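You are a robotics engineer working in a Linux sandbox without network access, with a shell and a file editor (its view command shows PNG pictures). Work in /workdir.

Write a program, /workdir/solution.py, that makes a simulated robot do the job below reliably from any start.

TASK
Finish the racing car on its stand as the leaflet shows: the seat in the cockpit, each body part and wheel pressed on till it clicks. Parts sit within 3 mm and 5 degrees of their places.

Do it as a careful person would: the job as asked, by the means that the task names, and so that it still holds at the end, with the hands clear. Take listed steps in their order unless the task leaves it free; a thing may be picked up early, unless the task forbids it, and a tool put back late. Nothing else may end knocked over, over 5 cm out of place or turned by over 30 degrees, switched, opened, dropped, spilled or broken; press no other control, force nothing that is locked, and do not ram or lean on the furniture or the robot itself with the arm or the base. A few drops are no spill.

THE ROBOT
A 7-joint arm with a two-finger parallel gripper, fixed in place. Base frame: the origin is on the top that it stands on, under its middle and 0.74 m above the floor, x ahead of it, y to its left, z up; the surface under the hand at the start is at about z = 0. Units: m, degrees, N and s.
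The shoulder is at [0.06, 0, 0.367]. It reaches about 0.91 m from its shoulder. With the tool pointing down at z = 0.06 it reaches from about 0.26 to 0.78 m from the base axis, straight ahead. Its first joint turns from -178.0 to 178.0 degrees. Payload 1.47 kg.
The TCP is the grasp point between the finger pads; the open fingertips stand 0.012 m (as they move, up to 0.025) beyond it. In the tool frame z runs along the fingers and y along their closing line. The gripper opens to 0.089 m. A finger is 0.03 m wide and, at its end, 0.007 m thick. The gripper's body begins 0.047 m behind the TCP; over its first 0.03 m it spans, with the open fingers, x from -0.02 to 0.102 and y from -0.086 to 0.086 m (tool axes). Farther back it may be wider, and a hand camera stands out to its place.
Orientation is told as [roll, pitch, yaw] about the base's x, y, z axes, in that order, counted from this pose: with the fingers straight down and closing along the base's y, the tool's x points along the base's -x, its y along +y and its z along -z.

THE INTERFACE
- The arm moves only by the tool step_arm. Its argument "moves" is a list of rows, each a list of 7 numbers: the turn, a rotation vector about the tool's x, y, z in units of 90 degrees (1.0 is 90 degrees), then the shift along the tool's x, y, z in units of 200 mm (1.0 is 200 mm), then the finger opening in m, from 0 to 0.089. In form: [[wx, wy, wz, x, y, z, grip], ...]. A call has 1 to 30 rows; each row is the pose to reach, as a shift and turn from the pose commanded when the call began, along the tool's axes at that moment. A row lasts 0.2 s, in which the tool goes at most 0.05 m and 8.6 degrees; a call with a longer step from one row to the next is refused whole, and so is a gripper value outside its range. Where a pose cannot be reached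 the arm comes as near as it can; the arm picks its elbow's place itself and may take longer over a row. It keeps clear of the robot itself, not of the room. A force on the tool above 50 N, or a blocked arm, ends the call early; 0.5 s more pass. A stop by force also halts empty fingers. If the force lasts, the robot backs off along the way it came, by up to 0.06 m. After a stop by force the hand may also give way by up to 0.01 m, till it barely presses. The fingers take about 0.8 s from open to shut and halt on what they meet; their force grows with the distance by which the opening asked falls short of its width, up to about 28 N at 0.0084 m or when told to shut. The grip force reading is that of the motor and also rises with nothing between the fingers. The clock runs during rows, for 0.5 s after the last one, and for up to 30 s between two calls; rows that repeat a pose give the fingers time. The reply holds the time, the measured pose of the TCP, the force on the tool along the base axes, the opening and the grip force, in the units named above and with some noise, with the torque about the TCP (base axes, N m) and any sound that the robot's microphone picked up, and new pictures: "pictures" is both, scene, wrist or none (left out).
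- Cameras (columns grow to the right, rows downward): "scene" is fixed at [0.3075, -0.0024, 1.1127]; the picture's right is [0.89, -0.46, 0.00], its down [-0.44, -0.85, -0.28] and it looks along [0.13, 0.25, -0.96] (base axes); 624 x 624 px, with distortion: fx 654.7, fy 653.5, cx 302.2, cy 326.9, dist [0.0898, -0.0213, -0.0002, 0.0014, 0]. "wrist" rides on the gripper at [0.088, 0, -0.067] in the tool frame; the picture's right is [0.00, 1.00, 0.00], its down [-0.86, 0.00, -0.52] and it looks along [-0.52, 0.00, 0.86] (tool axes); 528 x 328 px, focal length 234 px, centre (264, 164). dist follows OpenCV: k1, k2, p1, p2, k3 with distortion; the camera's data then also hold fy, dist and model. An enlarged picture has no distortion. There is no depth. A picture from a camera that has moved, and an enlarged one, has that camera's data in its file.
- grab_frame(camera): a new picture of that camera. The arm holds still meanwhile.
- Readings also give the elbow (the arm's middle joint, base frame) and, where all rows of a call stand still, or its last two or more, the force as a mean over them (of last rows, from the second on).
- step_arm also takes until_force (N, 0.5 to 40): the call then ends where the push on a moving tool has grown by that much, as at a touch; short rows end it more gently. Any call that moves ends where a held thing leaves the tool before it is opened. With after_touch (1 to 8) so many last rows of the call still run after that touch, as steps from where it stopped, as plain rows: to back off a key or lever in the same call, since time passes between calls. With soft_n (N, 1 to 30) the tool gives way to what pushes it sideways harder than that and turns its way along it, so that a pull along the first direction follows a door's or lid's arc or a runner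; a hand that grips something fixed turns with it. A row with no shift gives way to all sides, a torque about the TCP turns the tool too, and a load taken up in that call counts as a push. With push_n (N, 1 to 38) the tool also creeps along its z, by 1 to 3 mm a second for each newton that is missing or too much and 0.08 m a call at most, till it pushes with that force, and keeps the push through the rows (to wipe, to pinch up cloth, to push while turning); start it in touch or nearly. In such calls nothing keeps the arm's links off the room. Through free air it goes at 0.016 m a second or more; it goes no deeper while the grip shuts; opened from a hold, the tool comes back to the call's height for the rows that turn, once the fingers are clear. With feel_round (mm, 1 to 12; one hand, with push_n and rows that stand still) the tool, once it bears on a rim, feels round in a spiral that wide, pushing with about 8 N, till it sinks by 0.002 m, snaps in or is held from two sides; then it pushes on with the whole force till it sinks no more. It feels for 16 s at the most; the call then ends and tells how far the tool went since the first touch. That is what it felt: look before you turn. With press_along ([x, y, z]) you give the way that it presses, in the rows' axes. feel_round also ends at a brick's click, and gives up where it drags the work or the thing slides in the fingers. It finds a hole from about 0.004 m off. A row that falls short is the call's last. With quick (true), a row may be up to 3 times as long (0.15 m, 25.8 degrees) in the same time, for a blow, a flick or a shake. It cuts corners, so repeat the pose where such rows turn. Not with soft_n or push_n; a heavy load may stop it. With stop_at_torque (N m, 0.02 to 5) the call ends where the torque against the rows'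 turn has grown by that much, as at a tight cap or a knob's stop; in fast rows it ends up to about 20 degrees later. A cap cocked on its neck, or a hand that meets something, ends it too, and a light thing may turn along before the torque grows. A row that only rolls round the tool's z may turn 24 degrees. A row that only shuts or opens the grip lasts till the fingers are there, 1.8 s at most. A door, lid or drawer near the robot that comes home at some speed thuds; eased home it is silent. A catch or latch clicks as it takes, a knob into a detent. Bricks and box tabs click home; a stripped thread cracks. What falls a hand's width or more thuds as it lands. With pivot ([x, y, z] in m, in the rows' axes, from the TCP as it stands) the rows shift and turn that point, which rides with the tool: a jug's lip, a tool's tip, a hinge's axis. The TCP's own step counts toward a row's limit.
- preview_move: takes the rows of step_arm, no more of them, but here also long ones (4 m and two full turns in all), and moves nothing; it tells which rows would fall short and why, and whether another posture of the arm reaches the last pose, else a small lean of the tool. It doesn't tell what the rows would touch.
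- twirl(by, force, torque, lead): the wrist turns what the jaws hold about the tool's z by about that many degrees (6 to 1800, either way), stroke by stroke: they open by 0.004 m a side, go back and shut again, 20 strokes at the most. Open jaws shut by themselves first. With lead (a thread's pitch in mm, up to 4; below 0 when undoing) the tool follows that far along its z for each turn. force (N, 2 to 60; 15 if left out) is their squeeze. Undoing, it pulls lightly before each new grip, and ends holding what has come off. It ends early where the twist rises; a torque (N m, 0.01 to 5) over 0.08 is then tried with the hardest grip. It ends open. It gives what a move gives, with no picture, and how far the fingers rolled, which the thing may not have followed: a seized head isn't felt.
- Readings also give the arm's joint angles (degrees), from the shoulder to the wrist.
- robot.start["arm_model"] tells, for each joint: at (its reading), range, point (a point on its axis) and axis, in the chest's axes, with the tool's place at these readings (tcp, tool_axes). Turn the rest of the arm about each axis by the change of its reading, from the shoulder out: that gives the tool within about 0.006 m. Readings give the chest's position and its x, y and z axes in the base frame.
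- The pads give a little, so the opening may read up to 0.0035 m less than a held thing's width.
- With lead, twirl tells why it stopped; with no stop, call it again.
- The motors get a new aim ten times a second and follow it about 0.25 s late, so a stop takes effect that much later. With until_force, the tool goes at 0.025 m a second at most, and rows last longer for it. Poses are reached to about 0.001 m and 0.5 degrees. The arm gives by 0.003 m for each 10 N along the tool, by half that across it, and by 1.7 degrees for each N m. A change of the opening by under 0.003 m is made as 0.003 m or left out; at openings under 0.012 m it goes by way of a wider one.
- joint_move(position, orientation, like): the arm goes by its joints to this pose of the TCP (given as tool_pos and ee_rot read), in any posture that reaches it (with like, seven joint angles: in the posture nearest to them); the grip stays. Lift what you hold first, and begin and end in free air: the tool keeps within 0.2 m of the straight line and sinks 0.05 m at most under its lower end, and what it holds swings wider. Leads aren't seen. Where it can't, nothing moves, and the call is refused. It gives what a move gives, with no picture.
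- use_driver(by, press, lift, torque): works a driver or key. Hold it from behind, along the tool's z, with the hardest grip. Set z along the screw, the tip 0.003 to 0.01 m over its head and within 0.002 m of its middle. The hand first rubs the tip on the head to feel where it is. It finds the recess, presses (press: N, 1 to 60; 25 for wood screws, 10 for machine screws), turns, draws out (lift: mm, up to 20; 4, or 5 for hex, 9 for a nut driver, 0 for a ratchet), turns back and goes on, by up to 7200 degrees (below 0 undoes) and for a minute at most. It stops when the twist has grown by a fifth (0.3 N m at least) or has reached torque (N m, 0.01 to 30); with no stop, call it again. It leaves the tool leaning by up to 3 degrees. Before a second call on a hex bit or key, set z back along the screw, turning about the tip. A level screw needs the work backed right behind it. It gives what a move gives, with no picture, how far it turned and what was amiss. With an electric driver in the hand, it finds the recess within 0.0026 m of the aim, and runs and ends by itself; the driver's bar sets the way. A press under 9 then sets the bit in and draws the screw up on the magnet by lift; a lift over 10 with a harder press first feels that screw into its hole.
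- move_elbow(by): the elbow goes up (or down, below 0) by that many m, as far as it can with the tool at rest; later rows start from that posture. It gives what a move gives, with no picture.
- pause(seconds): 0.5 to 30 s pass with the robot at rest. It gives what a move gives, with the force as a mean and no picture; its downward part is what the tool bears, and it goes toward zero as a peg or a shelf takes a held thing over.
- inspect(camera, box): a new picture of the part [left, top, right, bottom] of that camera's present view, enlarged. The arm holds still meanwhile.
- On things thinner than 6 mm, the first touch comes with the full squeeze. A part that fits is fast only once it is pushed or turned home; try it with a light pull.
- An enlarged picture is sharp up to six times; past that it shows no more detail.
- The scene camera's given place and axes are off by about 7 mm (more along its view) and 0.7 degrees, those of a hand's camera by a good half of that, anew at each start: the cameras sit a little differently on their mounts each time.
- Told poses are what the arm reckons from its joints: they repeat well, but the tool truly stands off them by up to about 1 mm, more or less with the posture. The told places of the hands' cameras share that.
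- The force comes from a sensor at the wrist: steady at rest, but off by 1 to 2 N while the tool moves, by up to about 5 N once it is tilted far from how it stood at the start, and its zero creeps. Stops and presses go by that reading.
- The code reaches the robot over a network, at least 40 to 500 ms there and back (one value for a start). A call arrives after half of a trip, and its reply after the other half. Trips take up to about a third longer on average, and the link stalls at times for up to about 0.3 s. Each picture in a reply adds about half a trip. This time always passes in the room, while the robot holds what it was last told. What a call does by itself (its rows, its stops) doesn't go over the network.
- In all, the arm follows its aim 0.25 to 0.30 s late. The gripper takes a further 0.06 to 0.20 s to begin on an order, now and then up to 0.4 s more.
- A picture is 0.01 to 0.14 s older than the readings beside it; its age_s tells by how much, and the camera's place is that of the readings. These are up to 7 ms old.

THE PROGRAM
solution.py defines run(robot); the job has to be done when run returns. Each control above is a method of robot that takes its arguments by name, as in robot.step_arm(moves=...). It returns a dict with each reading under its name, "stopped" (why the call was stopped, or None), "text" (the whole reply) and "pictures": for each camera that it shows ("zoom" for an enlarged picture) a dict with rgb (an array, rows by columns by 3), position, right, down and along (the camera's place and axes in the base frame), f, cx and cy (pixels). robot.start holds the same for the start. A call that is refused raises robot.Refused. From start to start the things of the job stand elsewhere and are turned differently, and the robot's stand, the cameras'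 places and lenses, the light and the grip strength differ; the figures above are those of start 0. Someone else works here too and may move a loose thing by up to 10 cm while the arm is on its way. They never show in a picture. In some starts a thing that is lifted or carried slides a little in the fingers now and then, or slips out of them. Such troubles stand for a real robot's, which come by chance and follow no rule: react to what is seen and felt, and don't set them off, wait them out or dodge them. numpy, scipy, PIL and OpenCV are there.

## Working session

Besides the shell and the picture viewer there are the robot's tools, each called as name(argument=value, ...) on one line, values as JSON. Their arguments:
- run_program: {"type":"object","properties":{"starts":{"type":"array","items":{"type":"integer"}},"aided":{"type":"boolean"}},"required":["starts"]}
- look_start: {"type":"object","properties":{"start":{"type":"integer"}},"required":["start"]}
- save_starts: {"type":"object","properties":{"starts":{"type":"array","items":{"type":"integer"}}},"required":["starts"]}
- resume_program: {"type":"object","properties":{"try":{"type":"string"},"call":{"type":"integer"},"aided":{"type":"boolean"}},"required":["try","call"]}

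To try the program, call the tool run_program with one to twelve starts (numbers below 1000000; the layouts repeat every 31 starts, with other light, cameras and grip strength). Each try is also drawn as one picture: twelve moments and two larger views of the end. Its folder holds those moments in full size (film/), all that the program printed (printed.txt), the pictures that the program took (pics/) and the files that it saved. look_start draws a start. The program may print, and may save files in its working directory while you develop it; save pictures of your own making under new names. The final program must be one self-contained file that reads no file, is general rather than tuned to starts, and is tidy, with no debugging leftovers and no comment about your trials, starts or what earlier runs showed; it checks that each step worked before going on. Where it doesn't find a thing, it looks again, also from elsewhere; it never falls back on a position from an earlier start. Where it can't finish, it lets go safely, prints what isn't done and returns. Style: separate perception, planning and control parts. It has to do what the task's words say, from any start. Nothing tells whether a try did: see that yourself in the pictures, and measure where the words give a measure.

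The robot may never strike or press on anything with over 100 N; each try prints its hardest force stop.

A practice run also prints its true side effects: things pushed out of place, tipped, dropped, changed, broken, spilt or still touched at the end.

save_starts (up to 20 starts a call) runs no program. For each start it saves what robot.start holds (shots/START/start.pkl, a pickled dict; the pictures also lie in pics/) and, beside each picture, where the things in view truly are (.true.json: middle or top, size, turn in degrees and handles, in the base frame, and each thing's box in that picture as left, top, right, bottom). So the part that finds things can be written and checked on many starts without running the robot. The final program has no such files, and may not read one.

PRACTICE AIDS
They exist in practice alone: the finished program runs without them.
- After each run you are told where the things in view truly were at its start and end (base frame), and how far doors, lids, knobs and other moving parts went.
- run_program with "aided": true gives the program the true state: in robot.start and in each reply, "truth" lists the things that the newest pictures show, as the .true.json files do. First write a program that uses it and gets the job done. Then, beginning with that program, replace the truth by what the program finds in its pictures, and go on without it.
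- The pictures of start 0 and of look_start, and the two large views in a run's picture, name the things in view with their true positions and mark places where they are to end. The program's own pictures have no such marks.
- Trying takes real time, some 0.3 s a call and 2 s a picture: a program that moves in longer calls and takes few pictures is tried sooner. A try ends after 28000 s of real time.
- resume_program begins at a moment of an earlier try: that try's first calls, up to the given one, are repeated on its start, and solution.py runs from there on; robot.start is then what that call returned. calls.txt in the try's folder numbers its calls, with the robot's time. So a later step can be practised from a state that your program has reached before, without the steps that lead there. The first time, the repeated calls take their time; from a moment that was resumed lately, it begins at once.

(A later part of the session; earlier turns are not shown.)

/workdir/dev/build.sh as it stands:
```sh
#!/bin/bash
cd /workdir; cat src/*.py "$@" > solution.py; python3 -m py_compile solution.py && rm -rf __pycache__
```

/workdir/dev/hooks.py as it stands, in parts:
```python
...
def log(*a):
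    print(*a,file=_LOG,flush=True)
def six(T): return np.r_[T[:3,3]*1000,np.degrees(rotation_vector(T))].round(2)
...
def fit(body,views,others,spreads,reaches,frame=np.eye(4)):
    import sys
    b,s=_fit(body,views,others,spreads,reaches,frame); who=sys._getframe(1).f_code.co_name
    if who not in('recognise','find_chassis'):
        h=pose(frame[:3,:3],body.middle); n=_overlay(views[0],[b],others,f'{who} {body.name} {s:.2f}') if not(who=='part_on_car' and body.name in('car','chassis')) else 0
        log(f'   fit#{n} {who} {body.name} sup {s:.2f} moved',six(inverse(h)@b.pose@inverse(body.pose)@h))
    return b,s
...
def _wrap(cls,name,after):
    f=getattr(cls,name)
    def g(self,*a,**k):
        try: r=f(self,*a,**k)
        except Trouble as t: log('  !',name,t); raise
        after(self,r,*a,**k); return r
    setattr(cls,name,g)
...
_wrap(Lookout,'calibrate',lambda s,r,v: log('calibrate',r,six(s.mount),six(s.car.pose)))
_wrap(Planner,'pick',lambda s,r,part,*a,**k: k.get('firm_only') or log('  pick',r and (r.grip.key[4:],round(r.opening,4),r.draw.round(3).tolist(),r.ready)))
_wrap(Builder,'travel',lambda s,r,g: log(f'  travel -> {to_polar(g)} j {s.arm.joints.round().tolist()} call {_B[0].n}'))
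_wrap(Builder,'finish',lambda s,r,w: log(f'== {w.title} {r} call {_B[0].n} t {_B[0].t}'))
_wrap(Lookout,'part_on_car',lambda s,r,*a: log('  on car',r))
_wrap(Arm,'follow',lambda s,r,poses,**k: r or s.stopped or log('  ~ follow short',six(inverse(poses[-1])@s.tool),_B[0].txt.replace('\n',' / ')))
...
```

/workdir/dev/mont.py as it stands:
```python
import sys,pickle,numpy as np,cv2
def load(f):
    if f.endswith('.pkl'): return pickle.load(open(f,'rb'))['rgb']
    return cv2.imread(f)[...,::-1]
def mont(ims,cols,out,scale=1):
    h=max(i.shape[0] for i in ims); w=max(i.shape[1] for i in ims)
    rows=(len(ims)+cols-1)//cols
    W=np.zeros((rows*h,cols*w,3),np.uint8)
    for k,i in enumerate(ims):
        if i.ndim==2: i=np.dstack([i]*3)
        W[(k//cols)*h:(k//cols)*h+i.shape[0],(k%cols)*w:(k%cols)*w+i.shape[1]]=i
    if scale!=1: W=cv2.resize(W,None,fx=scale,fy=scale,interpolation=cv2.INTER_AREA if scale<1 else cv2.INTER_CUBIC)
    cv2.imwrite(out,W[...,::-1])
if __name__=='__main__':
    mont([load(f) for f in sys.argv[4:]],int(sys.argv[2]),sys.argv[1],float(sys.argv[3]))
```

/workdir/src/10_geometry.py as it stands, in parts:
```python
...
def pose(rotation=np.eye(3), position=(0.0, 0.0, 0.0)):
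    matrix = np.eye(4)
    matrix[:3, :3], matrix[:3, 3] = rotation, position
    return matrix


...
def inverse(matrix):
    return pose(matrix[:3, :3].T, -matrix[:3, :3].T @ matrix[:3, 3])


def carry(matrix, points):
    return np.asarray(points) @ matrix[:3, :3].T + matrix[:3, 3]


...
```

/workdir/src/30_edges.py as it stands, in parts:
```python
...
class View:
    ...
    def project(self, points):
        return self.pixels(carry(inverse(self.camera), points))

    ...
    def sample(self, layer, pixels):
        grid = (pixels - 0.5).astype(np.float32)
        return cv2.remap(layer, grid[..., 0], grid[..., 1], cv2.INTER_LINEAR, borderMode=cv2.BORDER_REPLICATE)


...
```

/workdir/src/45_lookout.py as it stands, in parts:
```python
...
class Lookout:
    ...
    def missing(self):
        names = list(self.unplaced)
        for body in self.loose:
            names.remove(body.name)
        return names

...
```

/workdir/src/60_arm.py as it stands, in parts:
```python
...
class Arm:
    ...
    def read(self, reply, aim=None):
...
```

```bash
cd /workdir; cat src/50_routes.py src/55_grips.py
```

```text
# ======================================================================
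# Planning: tool poses and the ways between them
# ======================================================================

POINTING_DOWN = pose(np.diag([-1.0, 1.0, -1.0]))
SHOULDER = np.array([0.06, 0.0, 0.367])
WRIST_REACH = 0.642
JOINT_MARGINS = np.array([3, 3, 3, 2, 3, 3, 12])
TRAVEL_HEIGHT, LOOKOUT_HEIGHT = 0.16, 0.42
OVER_PARTS, WHEEL_LIFT = 0.06, (AXLE_HEIGHT - 21) * MM


def tool_pose(position, angles):
    roll, pitch, yaw = angles
    return shift(position) @ turn(EZ, yaw) @ turn(EY, pitch) @ turn(EX, roll) @ POINTING_DOWN


def tool_angles(tool):
    axes = tool @ POINTING_DOWN
    return np.degrees([math.atan2(axes[2, 1], axes[2, 2]), -math.asin(axes[2, 0]), math.atan2(axes[1, 0], axes[0, 0])])


def bearing(point):
    return math.degrees(math.atan2(point[1] - SHOULDER[1], point[0] - SHOULDER[0]))


def from_polar(azimuth, radius, height, twist, lean_side=0.0, lean_in=0.0):
    """A tool pose as the arm sees it. The last joint runs from end to end as the twist goes from 0 to 360."""
    lean = pose(rotation(np.radians([lean_side, lean_in, 0.0])))
    return (shift(*SHOULDER[:2], 0) @ turn(EZ, azimuth) @ shift(radius, 0, height) @ lean @ turn(EZ, -twist)
            @ POINTING_DOWN)


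def to_polar(tool):
    azimuth = bearing(tool[:3, 3])
    axes = turn(EZ, -azimuth) @ tool @ POINTING_DOWN
    hinge, degrees = hinge_between(EZ, axes[:3, 2])
    lean = hinge * math.radians(degrees)
    twist = -heading(rotation(-lean) @ axes[:3, :3]) % 360
    return np.array([azimuth, math.dist(tool[:2, 3], SHOULDER[:2]), tool[2, 3], twist, *np.degrees(lean[:2])])


class Joints:
    """The arm's chain of joints, from the model that the robot gives."""

    def __init__(self, start):
        model = start["arm_model"]
        chest = pose(np.transpose(start["chest axes"]), start["chest position"])
        self.readings, self.limits = np.array(model["at"]), np.array(model["range"])
        self.points, self.axes = carry(chest, model["point"]), np.array(model["axis"]) @ chest[:3, :3].T
        self.tool = chest @ pose(np.transpose(model["tool_axes"]), model["tcp"])

    def chain(self, angles):
        """The tool's pose, and a point on each joint's axis with that axis."""
        link, points, axes = np.eye(4), [], []
        for point, axis, change in zip(self.points, self.axes, np.radians(angles - self.readings)):
            points.append(carry(link, point))
            axes.append(link[:3, :3] @ axis)
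            spin = rotation(axis * change)
            link = link @ pose(spin, point - spin @ point)
        return link @ self.tool, np.array(points), np.array(axes)

    def solve(self, tool):
        """Joint angles for a tool pose, with the elbow up and well inside every range; None if there are none."""
        azimuth, radius, _, twist, _, _ = to_polar(tool)
        angles = np.array([azimuth, 110 * radius - 40, 0, 205 - 190 * radius, 0, 35, twist - 180])
        for attempt in range(25):
            reached, points, axes = self.chain(angles)
            miss = np.r_[tool[:3, 3] - reached[:3, 3], 0.3 * rotation_vector(tool @ inverse(reached))]
            if np.linalg.norm(miss) < 0.5 * MM and attempt > 3:
                inside = (angles > self.limits[:, 0] + JOINT_MARGINS) & (angles < self.limits[:, 1] - JOINT_MARGINS)
                return angles if inside.all() and math.dist(points[4], SHOULDER) < WRIST_REACH else None
            rates = np.r_[np.cross(axes, reached[:3, 3] - points).T, 0.3 * axes.T]
            undo = rates.T @ np.linalg.inv(rates @ rates.T + 1e-4 * np.eye(6))
            settle = -np.radians(angles) * [0, 0, 0.5, 0, 0.1, 0, 0] * (attempt < 12)
            change = undo @ (miss - rates @ settle) + settle
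            angles = angles + np.degrees(change) * min(1.0, 0.4 / np.abs(change).max())
        return None


def line(start, goal, stride=0.045, sweep=8.0):
    """Poses along the straight way, without the first."""
    distance, angle = apart(start, goal)
    count = max(1, math.ceil(distance / stride), math.ceil(angle / sweep))
    step = inverse(start) @ goal
    six = np.r_[step[:3, 3], rotation_vector(step)]
    return [start @ nudge(six * k / count) for k in range(1, count + 1)]


def arc(start, goal, stride):
    """Poses along the way round the robot between two polar poses, without the first."""
    fine = [from_polar(*spot) for spot in np.linspace(start, goal, 13)]
    steps = np.array([apart(a, b) for a, b in zip(fine, fine[1:])])
    count = math.ceil(12 * (steps.max(0) / [stride, 7.8]).max())
    return [from_polar(*spot) for spot in np.linspace(start, goal, count + 1)[1:]]


def room(poses, opening, load, obstacles, enough):
    """The least gap that the hand and its load (a body in the tool's axes) keep along the poses."""
    for tool in poses:
        enough = hand(tool, opening).gap(obstacles, enough)
        if load is not None:
            enough = load.at(tool @ load.pose).gap(obstacles, enough)
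        if enough < 0:
            break
    return enough


def over_table(tool, opening):
    """Whether the hand stays off the table: the fingertips by a hair, the rest by more."""
    lows = hand(tool, opening).lows[:, 2]
    return lows.min() > 0.5 * MM and np.delete(lows, FINGER_ENDS).min() > 6 * MM


def carrying_height(load, tools):
    """The least height for the TCP on the way with a load.

    Parts pass over whatever may lie loose on the table. Wheels come last, when the table is bare, and go at the
    height of their axles, for the farther one falls the faster it rolls off."""
    hang = max(tool[2, 3] - load.at(tool @ load.pose).low[2] for tool in tools)
    return hang + (WHEEL_LIFT if is_wheel(load) else OVER_PARTS)


def route(start, goal, opening, load, obstacles):
    """Poses from one polar pose up, round the robot and down to another, as low as leaves room; None if none does."""
    def raised(spot, height, nearest=0.0, farthest=1.0):
        return np.r_[spot[0], np.clip(spot[1], nearest, farthest), max(spot[2], height), spot[3:]]

    heights, stride = [TRAVEL_HEIGHT, 0.22, 0.28, 0.36], 0.044
    if load is not None:
        lowest = carrying_height(load, [from_polar(*start), from_polar(*goal)])
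        heights = [*np.arange(lowest, TRAVEL_HEIGHT, 0.02), *np.maximum(heights, lowest)]
        stride = 0.012 if is_wheel(load) else 0.02
    near = np.abs(start - goal)[[0, 3]].max() < 25
    for margin, height in itertools.product((0.012, 0.004), heights):
        first, last = (raised(spot, min(height, max(TRAVEL_HEIGHT, heights[0]))) for spot in (start, goal))
        ways = [[first, last]] if near else []
        ways += [[first, raised(start, height, 0.3, farthest), raised(goal, height, 0.3, farthest), last]
                 for farthest in (0.66, 0.5, 0.42, 0.34) if height < 0.3 or farthest < 0.45]
        for way in ways:
            middle = [tool for a, b in zip(way, way[1:]) for tool in arc(a, b, stride)]
            if room([from_polar(*first)] + middle, opening, load, obstacles, margin) >= margin:
                return arc(start, first, stride) + middle + arc(last, goal, stride)
    return None


# ======================================================================
# Planning: the leaflet's steps, and how to take hold of each part
# ======================================================================

# Where a part belongs on the car; from there, the shift to where the push begins and to where the hand looks.
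Place = namedtuple("Place", "title part pose entry hover")


def place(title, part, position, entry, aside=(0, 0, 0), angle=0):
    entry = np.array(entry) * MM
    hover = entry * (1 + 5 * MM / np.linalg.norm(entry)) + np.array(aside) * MM
    return Place(title, part, shift(np.array(position) * MM) @ turn(EZ, angle), entry, hover)


STEPS = [
    place("seat", "seat", (0, -15.6, 38.0), (0, 0, 20.5)),
    place("right side pod", "right pod", (28.8, 17.6, 34.2), (0, 0, 9), aside=(4, 0, 0)),
    place("left side pod", "left pod", (-28.8, 17.6, 34.2), (0, 0, 9), aside=(-4, 0, 0)),
    place("engine cowl", "cowl", (0, 56.8, 50.1), (0, 0, 9), aside=(0, 3, 0)),
    place("front aerofoil", "aerofoil", (0, -131.8, 33.5), (0, 0, 9)),
    place("nose cone", "nose", (0, -89.7, 50.1), (0, 0, 9), aside=(0, -3, 0)),
    place("tail spoiler", "spoiler", (0, 126.9, 50.2), (0, 0, 9)),
    place("right front wheel", "front wheel", (50.7, FRONT_AXLE, AXLE_HEIGHT), (15, 0, 0)),
    place("left front wheel", "front wheel", (-50.7, FRONT_AXLE, AXLE_HEIGHT), (-15, 0, 0), angle=180),
    place("right rear wheel", "rear wheel", (49.9, REAR_AXLE, AXLE_HEIGHT), (15, 0, 0)),
    place("left rear wheel", "rear wheel", (-49.9, REAR_AXLE, AXLE_HEIGHT), (-15, 0, 0), angle=180),
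]

# The fingertips close along the axis, at the point or up to the bite beyond it, and stay over the floor (all in
# mm). Only a firm pinch serves to press the part on; the others fetch it to where a firm one can be had.
Pinch = namedtuple("Pinch", "point axis width bite floor slides firm")


def firm(point, axis, width, bite, floor=1.5, slides=(0,)):
    return Pinch(point, axis, width, bite, floor, slides, True)


def light(point, axis, width, bite):
    return Pinch(point, axis, width, bite, 1.5, (0, -9, 9), False)


def pod_pinches(side):
    return [firm((4.8 * side, 0, 6), EY, 56.8, 2), light((-5 * side, 0, 6), EY, 56.8, 4),
            light((0, -8, 13), EX, 25.4, 9), light((0, -22, 13), EX, 25.4, 9), light((-2 * side, 16, 10), EX, 23, 8)]


WHEEL_PINCHES = [firm((3.5, 0, 0), turn(EX, spin)[:3, 1], 41.8, 8, slides=(0, -3, 3, -9, 9)) for spin in range(0, 180, 30)]
PINCHES = {
    "seat": [firm((0, 10, 29.5), EX, 19.8, 7, floor=22.5, slides=(0, -6, 6)),
             light((0, 9, 24), EX, 19.8, 12), light((0, 5, 10), EX, 19.8, 7), light((0, 0, 5), EY, 31.7, 6)],
    "right pod": pod_pinches(1),
    "left pod": pod_pinches(-1),
    "cowl": [firm((0, -20, 19), EX, 29.3, 10, floor=6), light((0, -40, 20), EX, 29.3, 12),
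             light((0, 5, 14), EX, 27.5, 10), light((0, 30, 9), EX, 22.5, 7),
             light((9, -36, 17.6), EZ, 35.2, 4), light((-9, -36, 17.6), EZ, 35.2, 4)],
    "aerofoil": [firm((0, 1.35, 8.5), EY, 22.9, 4, floor=4.5), light((0, 1.35, 9.5), EY, 22.9, 5),
                 light((51, 0, 5), EY, 28.6, 3.5), light((-51, 0, 5), EY, 28.6, 3.5), light((0, -5, 6.5), EZ, 13, 3)],
    "nose": [firm((0, 14, 9), EX, 25.2, 7), light((0, 10, 11.5), EX, 25, 9), light((0, 38, 10), EX, 27, 8),
             light((0, -14, 9), EX, 22, 7), light((0, -34, 6), EX, 19, 4),
             light((8, 28, 8.8), EZ, 17.7, 4), light((-8, 28, 8.8), EZ, 17.7, 4)],
    "spoiler": [firm((0, 0, 25), EX, 56.5, 11), light((0, 0, 31), EX, 56.5, 16), light((0, 0, 18), EX, 56.5, 10),
                light((27, 0, 30), EY, 26.7, 10), light((-27, 0, 30), EY, 26.7, 10)],
    "front wheel": WHEEL_PINCHES,
    "rear wheel": WHEEL_PINCHES,
}
TILTS, LEANS = (0, -12, 12, -24, 24, -36, 36, -48, 48), (0, -9, 9, -18, 18)
PAD_HALF_WIDTH, FINGER_THICKNESS = 16 * MM, 7 * MM
APPROACH, LIFT, CLEAR, RELEASE = 0.085, 0.09, 1.2 * MM, 6 * MM
DETOUR = 12.0

Grip = namedtuple("Grip", "cost key tool width firm")
Pick = namedtuple("Pick", "grip opening draw")
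# How a held part is put down: the tool's pose, how the part then lies, and by how many degrees it has to fall for that.
Stance = namedtuple("Stance", "cost tool rest fall")


def inward_at(where, car):
    return car[:3, :3] @ -where.entry / np.linalg.norm(where.entry)


def grips_on(part):
    """Ways to close the fingers on a part as it lies, the best first."""
    grips, wheel, upright = [], is_wheel(part), is_upright(part)
    for number, pinch in enumerate(PINCHES[part.name]):
        point, axis = carry(part.pose, np.array(pinch.point) * MM), part.pose[:3, :3] @ pinch.axis
        if abs(axis[2]) > 0.4 or (pinch.floor > 2 and not upright):
            continue
        width = pinch.width * MM
        for side, tilt, lean in itertools.product((1, -1), TILTS, LEANS):
            across = np.cross(EZ, side * axis) / np.linalg.norm(axis[:2])
            frame = pose(np.column_stack([across, side * axis, np.cross(across, side * axis)]), point)
            frame = frame @ turn(EX, lean) @ turn(EY, tilt)
            droop = PAD_HALF_WIDTH * abs(frame[2, 0]) + (width / 2 + 4 * MM + FINGER_THICKNESS) * abs(frame[2, 1])
            for slide in pinch.slides:
                height = frame[2, 3] + slide * MM * frame[2, 0] - droop - pinch.floor * MM
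                bite = min(pinch.bite * MM, height / -frame[2, 2])
                if bite >= 0:
                    cost = ((not pinch.firm) + 0.6 * (tilt / 12) ** 2 + (0.3 if wheel and upright else 2) * (lean / 9) ** 2
                            + 0.1 * abs(slide) + 2 * (1 - bite / (pinch.bite * MM)))
                    grips.append(Grip(cost, (part.name, *part.middle.round(2), number, side, tilt, lean, slide),
                                      frame @ shift(slide * MM, 0, bite - fingertip(width)), width,
                                      pinch.firm and (wheel or upright and lean == 0)))
    return sorted(grips, key=lambda grip: grip.cost)


def in_hand(part, tool):
    """The part as a body in the tool's axes."""
    load = part.at(inverse(tool) @ part.pose)
    return spun_towards(load, -EZ) if is_wheel(part) else load


def stances(load, width):
    """Ways to put a held part down, the best first: flat on one of its sides, or on an edge from which it falls there."""
    found, falls = [], np.arange(0, 90, 4)
    points = balanced_points(load.name) @ load.pose[:3, :3].T
    for rest in resting(load.name):
        down = load.pose[:3, :3] @ -rest.pose[2, :3]
        hinge, lean = hinge_between(down, EZ)
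        heights = (points @ np.transpose([turn(hinge, fall)[:3, :3] @ down for fall in falls])).max(0)
        brink = np.argmax(np.r_[np.diff(heights), 0] <= 0)
        for fall in falls[:max(1, brink - 1)]:
            part = on_table(load.at(rest.pose @ inverse(load.pose) @ turn(hinge, -fall) @ load.pose))
            tool = part.pose @ inverse(load.pose)
            if lean - fall < 76 and over_table(tool, width + RELEASE):
                found.append(Stance(tipped(rest) / 6 + 0.6 * (fall / 12) ** 2 + 0.2 * ((lean - fall) / 12) ** 2, tool, rest, fall))
                break
    return sorted(found, key=lambda stance: stance.cost)


class Planner:
    """Chooses grips and spots that the arm reaches and where nothing is in the way."""

    def __init__(self, start):
        self.joints = Joints(start)
        self.failed = set()

    def strain(self, *tools):
        """A cost for tool poses that are awkward for the arm; infinite for those out of its reach."""
        cost = 0.0
        for tool in tools:
            angles = self.joints.solve(tool)
            if angles is None:
                return math.inf
            cost = max(cost, (abs(angles[6]) - 125) / 20, (45 - angles[3]) / 10, (abs(angles[4]) - 40) / 20)
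        return cost

    def mounting_cost(self, load, width, where, car, obstacles):
        """What it costs to bring a part, held so, to its place and to let go there; infinite if that can't be done."""
        home = car.pose @ where.pose @ inverse(load.pose)
        if home[2, 2] > -0.6 or not over_table(home, width + RELEASE):
            return math.inf
        hover = shift(car.pose[:3, :3] @ where.hover) @ home
        poses = [home, hover] + [shift(0, 0, rise) @ tool for tool in (home, hover) for rise in (0.02, 0.05)]
        gap = room(poses, width + RELEASE, None, [car] + obstacles, 3 * MM)
        return self.strain(home, shift(0, 0, LIFT) @ hover) + (3 * MM - gap) / MM if gap > 0.5 * MM else math.inf

    def onward_cost(self, part, grip, where, car, obstacles):
        """What it costs to go on from a grip: to the car, or else by way of the table, and more upright than before."""
        load = in_hand(part, grip.tool)
        cost = self.mounting_cost(load, grip.width, where, car, obstacles) if grip.firm else math.inf
        if cost < DETOUR:
            return cost
        if is_upright(part):
            return DETOUR
        return DETOUR + min([stance.cost for stance in stances(load, grip.width) if tipped(stance.rest) < tipped(part) - 30],
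                            default=math.inf)

    def way_out(self, part, grip, obstacles):
        """The level shift after which the gripped part can go straight up; None if there is none."""
        column = Body(part.name, [Solid(solid.stuff, np.r_[points, points + LIFT * EZ] / MM)
                                  for solid, points in zip(part.solids, part.points)])
        wanted = min(CLEAR, part.gap(obstacles, 2 * CLEAR) - 0.3 * MM)
        load, ways = part.at(inverse(grip.tool) @ part.pose), [turn(EZ, angle)[:3, 0] for angle in range(0, 360, 20)]

        def goes_up(draw, spare):
            rises = [shift(draw + rise * EZ) @ grip.tool for rise in (0.015, 0.03, 0.05, 0.07, LIFT)]
            return (column.at(shift(draw)).gap(obstacles, spare) >= spare
                    and room(rises, grip.width, None, obstacles, CLEAR) >= CLEAR and self.strain(rises[0]) < math.inf)

        if goes_up(np.zeros(3), wanted):
            return np.zeros(3)
        for length in np.arange(0.005, 0.1, 0.005):
            ways = [way for way in ways if room([shift(way * length + 2 * MM * EZ) @ grip.tool], grip.width, load,
                                                obstacles, wanted) >= wanted]
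            for way in ways:
                if goes_up(way * length, 4 * MM):
                    return way * length + 2 * MM * EZ
        return None

    def clear_rise(self, tool, load, opening, obstacles):
        """How far a gripped part has to go up till it and the hand have room to be carried off."""
        rises = np.arange(WHEEL_LIFT, LIFT, 0.01)
        return next((rise for rise in rises if room([shift(0, 0, rise) @ tool], opening, load, obstacles, 0.014) >= 0.014), LIFT)

    def entry_for(self, part, grip, obstacles):
        """The opening with which the hand gets to a grip and what that costs; None if it doesn't."""
        poses = [grip.tool @ shift(0, 0, -back) for back in (0, 0.02, 0.04, 0.06, APPROACH)]
        for penalty, spare in ((0, 14 * MM), (0.5, 10 * MM), (1.5, 6.5 * MM)):
            opening = grip.width + spare
            gap = room(poses, opening, None, obstacles, 4 * MM)
            if gap > CLEAR and over_table(grip.tool, opening) and room(poses[:2], opening, None, [part], 0.5 * MM) >= 0.5 * MM:
                return opening, penalty + (4 * MM - gap) / MM
        return None

    def pick(self, part, where, car, obstacles, present=None, direct=False):
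        """The best way to take a part for its place, or None. A grip near the present tool pose is preferred."""
        best, best_cost = None, math.inf
        for grip in grips_on(part):
            cost = grip.cost + (present is not None and apart(present, grip.tool)[1] > 10)
            if cost + (0 if grip.firm else DETOUR) >= best_cost or grip.key in self.failed or (direct and not grip.firm):
                continue
            entry = self.entry_for(part, grip, [car] + obstacles)
            if entry is None:
                continue
            cost += entry[1] + self.strain(grip.tool, grip.tool @ shift(0, 0, -APPROACH))
            onward = self.onward_cost(part, grip, where, car, obstacles) if cost < best_cost else math.inf
            if cost + onward < best_cost and not (direct and onward >= DETOUR):
                draw = self.way_out(part, grip, [car] + obstacles)
                if draw is not None:
                    best, best_cost = Pick(grip, entry[0], draw), cost + onward
        return best

    def spare_spot(self, load, width, where, car, obstacles, near):
        """A stance for a held part on free table before the car, from which it can be taken on; None if there is none."""
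        spots = [carry(car.pose, [x, y, 0]) * [1, 1, 0] for x in np.arange(-0.24, 0.25, 0.03) for y in np.arange(-0.24, 0.01, 0.03)]
        spots.sort(key=lambda spot: math.dist(spot, near) + 2 * abs(math.dist(spot[:2], SHOULDER[:2]) - 0.45))
        things = [car] + obstacles
        for stance, (spare, ease) in itertools.product(stances(load, width), ((0.04, 1), (0.015, 3))):
            spare += 0.04 * (stance.fall > 10)
            for spot, angle in itertools.product(spots, (0, 180, 90, -90, 45, -45, 135, -135)):
                there = shift(spot) @ turn(EZ, heading(car.pose @ where.pose) + angle)
                tool, rest = there @ stance.tool, stance.rest.at(there @ stance.rest.pose)
                poses = [tool, tool @ shift(0, 0, -0.05)]
                if (rest.gap(things, spare) >= spare and room(poses, width + RELEASE, None, things, 0.01) >= 0.01
                        and self.strain(*poses) < ease and self.pick(rest, where, car, obstacles, direct=is_upright(rest))):
                    return stance._replace(tool=tool, rest=rest)
        return None
```

```bash
cd /workdir; cat src/60_arm.py src/70_job.py
```

```text
# ======================================================================
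# Control: the arm
# ======================================================================

class Trouble(Exception):
    """A move or a check that did not come out as planned."""


class Arm:
    """Moves the tool through poses in the base frame, and keeps track of the pose last commanded."""

    def __init__(self, robot):
        self.robot = robot
        self.grip, self.clicks = FULL_OPENING, 0
        self.read(robot.start)

    def read(self, reply, aim=None):
        self.tool = tool_pose(reply["tool_pos"], reply["ee_rot"])
        self.joints = np.array(reply["joint angles"], float)
        self.opening = reply["gripper_width"]
        self.stopped = bool(reply["stopped"]) or "out of reach" in reply["text"]
        self.dropped = "left the tool" in (reply["stopped"] or "")
        self.clicks += any(line.startswith("heard") and ("snap" in line or "click" in line)
                           for line in reply["text"].splitlines())
        self.aim = self.tool if aim is None or self.stopped else aim

    def polar(self):
        """The present polar pose, its twist counted as the last joint stands."""
        spot = to_polar(self.aim)
        joint = self.joints[6] + 180
        spot[3] = joint + wrap(spot[3] - joint)
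        return spot

    def rows(self, poses):
        rows, last = [], np.zeros(3)
        for goal in poses:
            step = inverse(self.aim) @ goal
            vector = rotation_vector(step)
            if vector @ last < -1:
                vector *= 1 - 2 * math.pi / np.linalg.norm(vector)
            rows.append([*(vector / (math.pi / 2)).tolist(), *(step[:3, 3] / 0.2).tolist(), float(self.grip)])
            last = vector
        return rows

    def step(self, poses, **options):
        try:
            self.read(self.robot.step_arm(moves=self.rows(poses), **options), poses[-1])
        except self.robot.Refused as refusal:
            raise Trouble(f"a move was refused ({refusal})") from None
        if self.dropped and not self.grip:
            raise Trouble("it slipped out of the fingers")

    def settle(self):
        """Gives the arm time to catch up, then counts on from where it stands if it still is off its aim."""
        if not agree(self.aim, self.tool, 1.5 * MM, 1.0):
            self.step([self.aim] * 2)
        if not agree(self.aim, self.tool, 1.5 * MM, 1.0):
            self.aim = self.tool

    def follow(self, poses, **options):
        """Runs through the poses; tells whether it came to their end."""
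        for first in range(0, len(poses), 24):
            self.step(poses[first:first + 24], **options)
            if self.stopped:
                return False
        self.settle()
        return not poses or agree(poses[-1], self.tool, 4 * MM, 2.5)

    def go(self, goal, speed=0.1, **options):
        return self.follow(line(self.aim, goal, 0.2 * speed), **options)

    def go_by(self, offset, speed=0.1, **options):
        return self.go(shift(offset) @ self.aim, speed, **options)

    def push(self, direction, force):
        """Creeps along a direction till the tool meets that force and lets up; tells whether it met it."""
        self.step([shift(direction * k * MM) @ self.aim for k in range(1, 31)], until_force=force)
        return self.stopped

    def feel(self, direction, width):
        """Feels round in a spiral so many mm wide while pushing lightly, till what is held sinks in."""
        self.step([self.aim] * 30, push_n=9.0, feel_round=width, press_along=(self.aim[:3, :3].T @ direction).tolist())
        self.aim = self.tool

    def set_grip(self, opening):
        self.grip = min(opening, FULL_OPENING)
        self.step([self.aim] * 2)

    def swing(self, goal, angles):
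        """Goes to a pose by the joints, into the posture nearest to the angles; tells whether it could."""
        try:
            self.read(self.robot.joint_move(position=goal[:3, 3].tolist(), orientation=tool_angles(goal).tolist(),
                                            like=angles.tolist()), goal)
        except self.robot.Refused:
            return False
        self.settle()
        return not self.stopped

    def can_follow(self, poses):
        some = poses[::-1][::math.ceil(len(poses) / 30)][::-1]
        try:
            return "fall short" not in self.robot.preview_move(moves=self.rows(some))["text"]
        except self.robot.Refused:
            return False


# ======================================================================
# Control: the job
# ======================================================================

ATTEMPTS = 10
LIGHT_TOUCH, TOUCH, PRESS_FORCES = 3.5, 6.0, (26.0, 32.0, 38.0)
JUST_GRIPPED = (2 * MM, 1.5 * MM, 0.15 * MM, 0.004, 0.003, 0.04)
SLID = (3 * MM, 0.3 * MM, 3 * MM, 0.01, 0.1, 0.01)
ASKEW = (4 * MM, 2 * MM, 4 * MM, 0.1, 0.15, 0.1)
# The part in the tool's axes, its width between the fingers, and how often it may still be tried on with this grip.
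Held = namedtuple("Held", "load width tries")


class Builder:
    def __init__(self, robot):
        self.arm = Arm(robot)
        self.eyes = Lookout(robot, self.arm)
        self.planner = Planner(robot.start)
        self.held = self.last_spot = None

    # ---- getting about

    def travel(self, goal):
        """Takes the hand over everything to a pose in free air."""
        arm, eyes = self.arm, self.eyes
        things = eyes.obstacles() + ([eyes.car] if eyes.car else [])
        poses = route(arm.polar(), to_polar(goal), arm.opening, self.held and self.held.load, things)
        if poses is None or self.planner.joints.solve(goal) is None:
            raise Trouble("there is no way there")
        if poses and not arm.can_follow(poses):
            self.straighten_elbow()
            if not arm.can_follow(poses):
                raise Trouble("the arm can't go that way")
        if not arm.follow(poses):
            raise Trouble("the arm was stopped on its way")
        self.straighten_elbow()

    def straighten_elbow(self):
        """Undoes the sideways drift of the elbow, where the hand has room for that."""
        arm = self.arm
        angles = self.planner.joints.solve(arm.aim)
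        if angles is not None and np.abs(angles - arm.joints).max() > (20 if self.held is None else 35):
            arm.swing(arm.aim, angles)

    def lookout_pose(self, azimuth):
        return from_polar(np.clip(azimuth, -150, 150), 0.44, LOOKOUT_HEIGHT, 180, 0, -27)

    def looking_at(self, point, distance, twist):
        """An upright tool pose from which the camera has the point in the upper middle of its picture."""
        tool = pose(from_polar(bearing(point), 0, 0, twist)[:3, :3])
        return shift(point - carry(tool @ self.eyes.camera, [0, -0.1 * distance, distance])) @ tool

    # ---- getting to know the bench

    def find_car(self):
        eyes, ahead = self.eyes, bearing(self.arm.tool[:3, 3])
        eyes.car = find_chassis(eyes.first, [eyes.fingers_in(eyes.first), ROBOT_STAND])
        if eyes.car:
            ahead = bearing(eyes.car.middle)
        first = self.lookout_pose(ahead)
        self.arm.swing(first, self.planner.joints.solve(first))
        for offset in (0, 35, -35, -70, 70, 105, -105):
            self.travel(self.lookout_pose(ahead + offset))
            view = eyes.look()
            eyes.car = find_chassis(view, [eyes.fingers_in(view), ROBOT_STAND])
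            if eyes.car:
                return
        raise Trouble("the chassis is nowhere to be seen")

    def get_bearings(self):
        """Finds the car and the leaflet, and calibrates the camera on the chassis."""
        self.find_car()
        eyes, views = self.eyes, []
        for offset in (0, 25, -25, 45):
            self.travel(self.lookout_pose(bearing(eyes.car.middle) + offset))
            views.append(eyes.look())
            if offset == 0:
                whole = eyes.view_of(eyes.car)
            eyes.leaflet = find_leaflet(views, [eyes.fingers_in(view) for view in views], eyes.car)
            if eyes.leaflet and offset:
                break
        if eyes.leaflet is None:
            raise Trouble("the leaflet is nowhere to be seen")
        close, middle = [whole], carry(eyes.car.pose, [0, -0.02, 0.04])
        for twist in (100, 260, 140, 220):
            self.travel(self.looking_at(middle, 0.25, twist))
            close.append(eyes.look())
            if len(close) > 2 and eyes.calibrate(close):
                break
        else:
            raise Trouble("the chassis doesn't show clearly enough")
        for view in views:
            view.camera = view.told @ eyes.mount
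        eyes.leaflet = find_leaflet(views, [eyes.fingers_in(view) for view in views], eyes.car) or eyes.leaflet

    def search(self):
        """Looks over the table, from one spot after another, till no part is missing."""
        eyes, near = self.eyes, self.last_spot
        tools = [self.lookout_pose(bearing(eyes.car.middle) + offset) for offset in (0, 35, -35, 65, -65)]
        points = [carry(eyes.car.pose, [across, along, 0]) for across in (0, -0.25, 0.25) for along in (-0.15, 0.02)]
        if near is not None:
            tools.insert(0, self.lookout_pose(bearing(near)))
            points.insert(0, near * [1, 1, 0])
        for point, twist in itertools.product(points, (110, 250)):
            spot = to_polar(self.looking_at(point, 0.42, twist))
            tools.append(from_polar(spot[0], np.clip(spot[1], 0.3, 0.6), *spot[2:]))
        self.arm.set_grip(FULL_OPENING)
        for tool in tools:
            if not eyes.missing():
                return
            with contextlib.suppress(Trouble):
                self.travel(tool)
                eyes.take_stock(eyes.look(), near)
        eyes.may_be_tipped.update(eyes.missing())

    # ---- taking a part

    def part_for(self, where):
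        """The loose part for a place; of two wheels, the one on that side of the car."""
        parts = [body for body in self.eyes.loose if body.name == where.part]
        outward = (self.eyes.car.pose @ where.pose)[:3, 0]
        return max(parts, key=lambda body: body.middle @ outward, default=None)

    def plan_pick(self, part, where, present=None):
        pick = self.planner.pick(part, where, self.eyes.car, self.eyes.obstacles(but=part), present)
        if pick is None:
            raise Trouble("no grip is to be had")
        return pick

    def approach(self, part, where):
        """Brings the open hand over a part and looks again, till a grip is planned from right above it."""
        arm, eyes = self.arm, self.eyes
        pick = self.plan_pick(part, where)
        for _ in range(5):
            try:
                arm.set_grip(max(pick.opening, 0.07))
                self.travel(pick.grip.tool @ shift(0, 0, -APPROACH))
            except Trouble:
                self.planner.failed.add(pick.grip.key)
                raise
            self.last_spot = part.middle
            part = eyes.refine(part)
            eyes.take_stock(eyes.look(), self.last_spot, but=part)
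            part = part or self.part_for(where)
            if part is None:
                raise Trouble("it has been moved")
            pick = self.plan_pick(part, where, pick.grip.tool)
            if agree(arm.aim, pick.grip.tool @ shift(0, 0, -APPROACH), 0.015, 15):
                if arm.can_follow(line(arm.aim, pick.grip.tool)):
                    return part, pick
                self.planner.failed.add(pick.grip.key)
                pick = self.plan_pick(part, where)
        raise Trouble("there is no good approach")

    def close_on(self, part, pick):
        """Goes down round a part, shuts the fingers and looks how it sits in them."""
        arm, eyes, grip = self.arm, self.eyes, pick.grip
        above = grip.tool @ shift(0, 0, -APPROACH)
        arm.grip = pick.opening
        arm.follow(line(arm.aim, above) + [above] * 2 + line(above, grip.tool @ shift(0, 0, -0.04), 0.02))
        seen = eyes.refine(part)
        if seen is None or not agree(seen.pose, part.pose, 2.5 * MM, 5):
            arm.go(above)
            raise Trouble("it has been moved")
        if arm.go(grip.tool, 0.025, until_force=TOUCH):
            arm.set_grip(0.0)
            if -4.5 * MM < arm.opening - grip.width < 3 * MM:
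                eyes.loose.remove(seen)
                load, view = in_hand(seen, arm.tool), eyes.view_of(seen)
                for spreads, reach in ((JUST_GRIPPED, 3 * MM), (ASKEW, 6 * MM)):
                    fitted, support = eyes.load_in(view, load, spreads, (reach, reach / 2, 0.0015, 0.001))
                    if support > 0.5:
                        self.held = Held(fitted, grip.width, 2 * grip.firm)
                        return
                eyes.loose.append(seen)
        self.planner.failed.add(grip.key)
        eyes.may_be_tipped.add(part.name)
        arm.set_grip(max(pick.opening, arm.opening + RELEASE))
        arm.go(above)
        raise Trouble("the fingers missed it")

    def take(self, where):
        """Picks up the part for a place and lifts it clear."""
        arm, eyes = self.arm, self.eyes
        if where.part in eyes.missing():
            self.search()
        if self.part_for(where) is None:
            raise Trouble("it is nowhere to be seen")
        part, pick = self.approach(self.part_for(where), where)
        self.close_on(part, pick)
        if pick.draw.any():
            arm.go_by(pick.draw * EZ, 0.02)
            if not arm.go_by(pick.draw * [1, 1, 0], 0.025, until_force=TOUCH):
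                self.back_out(part, pick)
        rise = self.planner.clear_rise(arm.aim, self.held.load, arm.opening, [eyes.car] + eyes.obstacles())
        if not arm.go_by(rise * EZ, 0.025, until_force=TOUCH):
            self.back_out(part, pick)

    def back_out(self, part, pick):
        """Returns a part that has caught on something to where it lay, for another grip."""
        arm, tool = self.arm, pick.grip.tool
        arm.go(shift(0, 0, tool[2, 3] + MM - arm.aim[2, 3]) @ arm.aim, 0.02, until_force=TOUCH)
        arm.go(tool, 0.02, until_force=TOUCH)
        self.let_go(-APPROACH * tool[:3, 2])
        self.planner.failed.add(pick.grip.key)
        self.eyes.loose.append(part)
        raise Trouble("it doesn't come up freely")

    def check_load(self):
        """Looks whether the part still sits in the fingers as it did, and returns that view."""
        arm, eyes, load = self.arm, self.eyes, self.held.load
        view = eyes.view_of(load.at(arm.tool @ load.pose))
        seen, support = eyes.load_in(view, load, JUST_GRIPPED, (0.002, 0.001, 0.001))
        if support > 0.6 and agree(seen.pose, load.pose, 0.6 * MM, 1.0):
            return view
        seen, support = max((eyes.load_in(view, load, SLID, (reach, reach / 2, 0.003, 0.0015, 0.001, 0.001))
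                             for reach in (0.006, 0.014)), key=lambda found: found[1])
        if support < 0.45:
            raise Trouble("it has shifted in the fingers")
        self.held = self.held._replace(load=seen)
        return view

    # ---- putting a part down

    def let_go(self, retreat):
        self.arm.set_grip(self.held.width + RELEASE)
        self.held, self.last_spot = None, self.arm.tool[:3, 3]
        self.arm.go_by(retreat, 0.05)

    def lower(self):
        """Lowers the held part till it touches, and leaves it there."""
        arm = self.arm
        for _ in range(10):
            if arm.push(-EZ, LIGHT_TOUCH):
                break
        self.let_go(-0.05 * arm.aim[:3, 2])

    def set_down(self, where):
        """Puts the held part on the table, as nearly upright as the hand allows, where it can be gripped anew."""
        arm, eyes, (load, width, _) = self.arm, self.eyes, self.held
        stance = self.planner.spare_spot(load, width, where, eyes.car, eyes.obstacles(), arm.tool[:3, 3])
        if stance is None:
            raise Trouble("there is no room to put it down")
        self.travel(shift(0, 0, 0.015) @ stance.tool)
        self.lower()
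        if stance.fall or not agree(arm.aim @ shift(0, 0, 0.05), stance.tool, 4 * MM, 5):
            eyes.may_be_tipped.add(load.name)
        else:
            eyes.loose.append(stance.rest)

    # ---- mounting a part

    def holding_at(self, where, car, offset):
        return car @ shift(offset) @ where.pose @ inverse(self.held.load.pose)

    def line_up(self, where):
        """Brings the held part before its place; returns the car's pose as seen from there."""
        arm, eyes = self.arm, self.eyes
        outward = -inward_at(where, eyes.car.pose)
        self.travel(shift(0.015 * outward) @ self.holding_at(where, eyes.car.pose, where.hover))
        self.check_load()
        load, width, _ = self.held
        if self.planner.mounting_cost(load, width, where, eyes.car, eyes.obstacles()) >= DETOUR:
            raise Trouble("it has turned in the fingers")
        if not arm.go(self.holding_at(where, eyes.car.pose, where.hover), 0.025, until_force=TOUCH):
            arm.go_by(0.02 * outward)
            raise Trouble("something is in the way")
        view = self.check_load()
        return eyes.car_seen_in(view, load.at(arm.tool @ self.held.load.pose)).pose

    def slip_on(self, where, car):
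        """Slides the held part into its place as far as a light push takes it, feeling for the way if need be."""
        arm, inward, clicks = self.arm, inward_at(where, car), self.arm.clicks
        entry, home = self.holding_at(where, car, where.entry), self.holding_at(where, car, np.zeros(3))
        before = shift(-4 * MM * inward) @ entry
        arm.follow(line(arm.aim, before, 2 * MM) + line(before, entry, 2 * MM))
        for width in (0, 2, 4):
            if width:
                arm.feel(inward, width)
            arm.push(inward, LIGHT_TOUCH if where.part == "seat" else TOUCH)
            if arm.clicks > clicks or (home - arm.tool)[:3, 3] @ inward < min(0.36 * np.linalg.norm(where.entry), 5 * MM):
                return
        arm.go_by(-0.02 * inward, 0.02)
        raise Trouble("it doesn't go on")

    def press(self, inward, clicks):
        """Presses harder and harder till there have been more clicks than these; tells whether there have."""
        for force in PRESS_FORCES:
            if self.arm.clicks == clicks:
                self.arm.push(inward, force)
        return self.arm.clicks > clicks

    def press_bare(self, home, inward, clicks):
        """Presses with shut fingers on a part that is in its place but has not clicked; tells whether it does."""
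        arm, before = self.arm, shift(-0.04 * inward) @ home
        arm.set_grip(0.0)
        arm.follow(line(arm.aim, shift(0, 0, 0.05) @ before) + line(shift(0, 0, 0.05) @ before, before, 0.01))
        arm.push(inward, TOUCH) or arm.push(inward, TOUCH)
        clicked = self.press(inward, clicks)
        arm.go_by(-0.015 * inward, 0.05)
        arm.go(shift(0, 0, 0.07) @ home)
        arm.set_grip(FULL_OPENING)
        return clicked

    def mount(self, where):
        """Puts the held part in its place, presses it on, lets go and looks whether it is there."""
        arm, eyes = self.arm, self.eyes
        self.held = self.held._replace(tries=self.held.tries - 1)
        car, clicks = self.line_up(where), arm.clicks
        self.slip_on(where, car)
        inward, home = inward_at(where, car), self.holding_at(where, car, np.zeros(3))
        needs_click = where.part != "seat"
        clicked = needs_click and self.press(inward, clicks)
        self.let_go(0.07 * EZ)
        arm.set_grip(FULL_OPENING)
        body, in_place = eyes.part_on_car(where)
        if needs_click and not clicked and body is not None:
            clicked = self.press_bare(home, inward, clicks)
            body, in_place = eyes.part_on_car(where)
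        if clicked or (in_place and not needs_click):
            eyes.note_mounted(where)
            return
        eyes.may_be_tipped.add(where.part)
        eyes.loose += [body] if body is not None else []
        raise Trouble("it isn't home")

    # ---- the whole job

    def note_if_dropped(self):
        """Tries the grip, and gives the held part up as fallen if the fingers find nothing."""
        arm = self.arm
        with contextlib.suppress(Trouble):
            arm.set_grip(0.0)
            arm.step([arm.aim] * 4)
        if arm.opening < 0.55 * self.held.width:
            self.eyes.may_be_tipped.add(self.held.load.name)
            self.held, self.last_spot = None, arm.tool[:3, 3]

    def finish(self, where):
        """Does one step of the leaflet; tells whether it is done."""
        eyes = self.eyes
        for _ in range(ATTEMPTS):
            try:
                if self.held is None:
                    self.take(where)
                load, width, tries = self.held
                if tries > 0 and self.planner.mounting_cost(load, width, where, eyes.car, eyes.obstacles()) < DETOUR:
                    self.mount(where)
                    return True
                self.set_down(where)
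            except Trouble as trouble:
                print(f"{where.title}: {trouble}")
                if self.held is not None:
                    self.note_if_dropped()
        return False

    def stand_clear(self, where):
        """Puts down what the hand still holds, and lifts the hand away from everything."""
        arm = self.arm
        for free_hand in (lambda: self.set_down(where), self.lower):
            if self.held is not None:
                with contextlib.suppress(Trouble):
                    free_hand()
        spot = arm.polar()
        with contextlib.suppress(Trouble):
            self.travel(from_polar(spot[0], np.clip(spot[1], 0.32, 0.42), max(spot[2], 0.28), np.clip(spot[3], 30, 330)))


def run(robot):
    builder, to_do = Builder(robot), list(STEPS)
    try:
        builder.get_bearings()
        builder.search()
        builder.eyes.note_cradles()
        while to_do and builder.finish(to_do[0]):
            to_do.pop(0)
    except Trouble as trouble:
        print(f"Stopped: {trouble}")
    builder.stand_clear(to_do[0] if to_do else None)
    print("Not done: " + ", ".join(where.title for where in to_do) if to_do else "Done: the car is finished")
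```

```bash
cd /workdir; python3 - <<'E'
s=open('dev/hooks.py').read()
s=s.replace("k.get('firm_only') or log('  pick',r and (r.grip.key[4:],round(r.opening,4),r.draw.round(3).tolist(),r.ready))","k.get('direct') is not None or log('  pick',part.name,r and (r.grip.key[4:],round(r.opening,4),r.draw.round(3).tolist(),r.grip.firm))")
s=s.replace("if not(who=='part_on_car' and body.name in('car','chassis')) else 0","if who!='car_seen_in' else 0")
s=s.replace("_wrap(Lookout,'part_on_car',lambda s,r,*a: log('  on car',r))","""_wrap(Lookout,'part_on_car',lambda s,r,w: log('  on car',r[1],r[0] and six(inverse(s.car.pose@w.pose)@r[0].pose)))
_wrap(Lookout,'refine',lambda s,r,p: log('  refine',p.name,r and six(r.pose)))
_wrap(Arm,'push',lambda s,r,d,f: log('  push',f,r,(s.tool[:3,3]*1000).round(1)))
_wrap(Arm,'feel',lambda s,r,d,f: log('  feel',f,(s.tool[:3,3]*1000).round(1)))
_wrap(Arm,'swing',lambda s,r,g,a: log('  swing',r,s.joints.round().tolist()))
_wrap(Builder,'set_down',lambda s,r,w: log('  set down'))
_wrap(Builder,'search',lambda s,r: log('  searched; missing',s.eyes.missing()))
_fr=facing_right
def facing_right(wheel,view):
    r=_fr(wheel,view); eye = carry(inverse(wheel.pose), view.camera[:3, 3])
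    hub = wheel.solids[-1].points * [np.sign(eye[0]), 1, 1]
    pixels = view.project(carry(wheel.pose, [hub * [1, k, k] for k in np.linspace(0.3, 0.9, 7)]))
    _, redness, blueness = np.moveaxis(view.sample(view.tints, pixels), -1, 0)
    log(f'   facing eye {eye[0]/np.linalg.norm(eye):.2f} gold {(redness - blueness > 0.2).mean():.2f} flipped',r is not wheel); return r
""")
open('dev/hooks.py','w').write(s)
E
dev/build.sh dev/hooks.py; cat dev/sum.sh; cat dev/lib.py | head -60
```

```text
#!/bin/bash
# compact per-run summary
for d in "$@"; do echo "#### $d"; python3 - "$d" <<'P'
import sys,re
L=open(sys.argv[1]+'/log.txt').read().split('\n')
cur=[]
for l in L:
    if l.startswith('>>') and 'touch at' in l: cur.append('t'+re.sub(r'\s+',' ',l[l.index('touch at')-2:].replace(' touch at ','')))
    elif l.startswith('>>') and 'pressed to' in l: cur.append('P'+('' if l.endswith('True') else ' NOCLICK'))
    elif l.startswith('>>'): cur.append('!'+l[3:].split(':')[-1])
    elif 'heard' in l: cur.append('h'+l.split('heard:')[1][:20]+'@'+(re.search(r"until_force': ([\d.]+)",l) or [0,'-'])[1])
    elif l.startswith('  on car'): cur.append('on'+re.sub(r'np.float64|\(|\)','',l[8:]).replace('0.00','').split(',')[0][:4]+'/'+l.split(',')[-1][:4])
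    elif l.startswith('=='): print(l[3:],'|',' '.join(cur)); cur=[]
if cur: print(' '.join(cur))
P
done
import glob,pickle,sys,os,time,json,numpy as np,cv2
np.set_printoptions(precision=3,suppress=True,linewidth=200)
for f in sorted(glob.glob('/workdir/src/*.py')):
    exec(compile(open(f).read(),f,'exec'))
from mont import mont
NAMES={'racing seat':'seat','right side pod':'right pod','left side pod':'left pod','engine cowl':'cowl','front aerofoil':'aerofoil','nose cone':'nose','tail spoiler':'spoiler','yellow-ringed slick tyre':'front wheel','red-ringed slick tyre':'rear wheel'}
def overlay(view,bodies,scale=1,others=()):
    im=cv2.resize(view.rgb.astype(np.uint8),None,fx=scale,fy=scale,interpolation=cv2.INTER_CUBIC)
    for b in bodies:
        if b.name in('hand','stand'):
            for ring,_ in silhouettes(view,b): cv2.polylines(im,[(ring*scale).clip(-3000,3000).astype(np.int32)],True,(0,255,0),1)
            continue
        o=Outline(view,b.solids,inverse(view.camera)@b.pose,[(c.solids,inverse(view.camera)@c.pose) for c in list(bodies)+list(others) if c is not b],4)
        for p in o.pixels: cv2.circle(im,tuple(int(v*16) for v in p*scale*1.0-0.5),12,(255,0,255),-1,8,4)
    return im
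def load_pic(f):
    d=json.load(open(f[:-4]+'.json')); d['rgb']=cv2.imread(f)[...,::-1].copy(); return d
```

run_program(starts=[4,6])

```text
start 4: the program ran to its end; ended at 641 s after 353 calls; force stops 0; side effects: none; picture: runs/021_start4/film.png
truly, at the start (base frame, m): racing seat middle [0.75, 0.161, 0.018], turned -43.0 degrees; front aerofoil middle [0.324, 0.205, 0.008], turned 60.0 degrees; nose cone middle [0.654, -0.007, 0.009], turned 24.0 degrees; left side pod middle [0.421, 0.171, 0.012], turned 125.0 degrees; right side pod middle [0.56, 0.147, 0.012], turned 89.0 degrees; engine cowl middle [0.498, 0.38, 0.018], turned 152.0 degrees; tail spoiler middle [0.659, 0.303, 0.021], turned 148.0 degrees; yellow-ringed slick tyre middle [0.256, 0.375, 0.024], turned 0.0 degrees; red-ringed slick tyre middle [0.18, 0.375, 0.024], turned 0.0 degrees; yellow-ringed slick tyre middle [0.584, 0.375, 0.024], turned 0.0 degrees; red-ringed slick tyre middle [0.66, 0.375, 0.024], turned 0.0 degrees
truly, at the end (base frame, m): racing seat middle [0.42, 0.3, 0.056], turned 0.0 degrees; front aerofoil middle [0.42, 0.183, 0.041], turned 0.0 degrees; nose cone middle [0.42, 0.226, 0.059], turned 1.0 degrees; left side pod middle [0.392, 0.333, 0.046], turned 0.0 degrees; right side pod middle [0.449, 0.333, 0.046], turned 0.0 degrees; engine cowl middle [0.42, 0.372, 0.068], turned 0.0 degrees; tail spoiler middle [0.42, 0.443, 0.071], turned 0.0 degrees; yellow-ringed slick tyre middle [0.369, 0.233, 0.05], turned -90.0 degrees; red-ringed slick tyre middle [0.37, 0.409, 0.05], turned -90.0 degrees; yellow-ringed slick tyre middle [0.471, 0.233, 0.05], turned 90.0 degrees; red-ringed slick tyre middle [0.47, 0.409, 0.05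], turned 90.0 degrees; car leaflet middle [0.327, 0.575, 0.133], turned 1.0 degrees; gear spacer middle [-0.002, 0.285, 0.004], turned 0.0 degrees
Done: the car is finished

start 6: the program ran to its end; ended at 587 s after 396 calls; force stops 0; side effects: none; picture: runs/021_start6/film.png
truly, at the start (base frame, m): racing seat middle [0.708, 0.329, 0.018], turned 36.0 degrees; front aerofoil middle [0.323, 0.038, 0.008], turned -57.0 degrees; nose cone middle [0.749, 0.204, 0.009], turned 27.0 degrees; left side pod middle [0.256, 0.208, 0.012], turned -88.0 degrees; right side pod middle [0.615, 0.292, 0.012], turned -171.0 degrees; engine cowl middle [0.417, 0.149, 0.018], turned -81.0 degrees; tail spoiler middle [0.518, 0.266, 0.021], turned -62.0 degrees; yellow-ringed slick tyre middle [0.206, 0.375, 0.024], turned 0.0 degrees; red-ringed slick tyre middle [0.13, 0.375, 0.024], turned 0.0 degrees; yellow-ringed slick tyre middle [0.534, 0.375, 0.024], turned 0.0 degrees; red-ringed slick tyre middle [0.61, 0.375, 0.024], turned 0.0 degrees; car leaflet middle [0.364, 0.554, 0.133], turned -3.0 degrees
truly, at the end (base frame, m): racing seat middle [0.37, 0.3, 0.056], turned 1.0 degrees; front aerofoil middle [0.37, 0.183, 0.041], turned 0.0 degrees; nose cone middle [0.37, 0.225, 0.059], turned 0.0 degrees; left side pod middle [0.342, 0.333, 0.046], turned 0.0 degrees; right side pod middle [0.399, 0.333, 0.046], turned 0.0 degrees; engine cowl middle [0.37, 0.372, 0.068], turned 0.0 degrees; tail spoiler middle [0.37, 0.442, 0.071], turned 0.0 degrees; yellow-ringed slick tyre middle [0.32, 0.233, 0.05], turned -90.0 degrees; red-ringed slick tyre middle [0.321, 0.409, 0.05], turned 90.0 degrees; yellow-ringed slick tyre middle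 [0.421, 0.233, 0.05], turned 90.0 degrees; red-ringed slick tyre middle [0.42, 0.409, 0.05], turned -90.0 degrees; car leaflet middle [0.364, 0.554, 0.133], turned -3.0 degrees
tail spoiler: it slipped out of the fingers
Done: the car is finished
```

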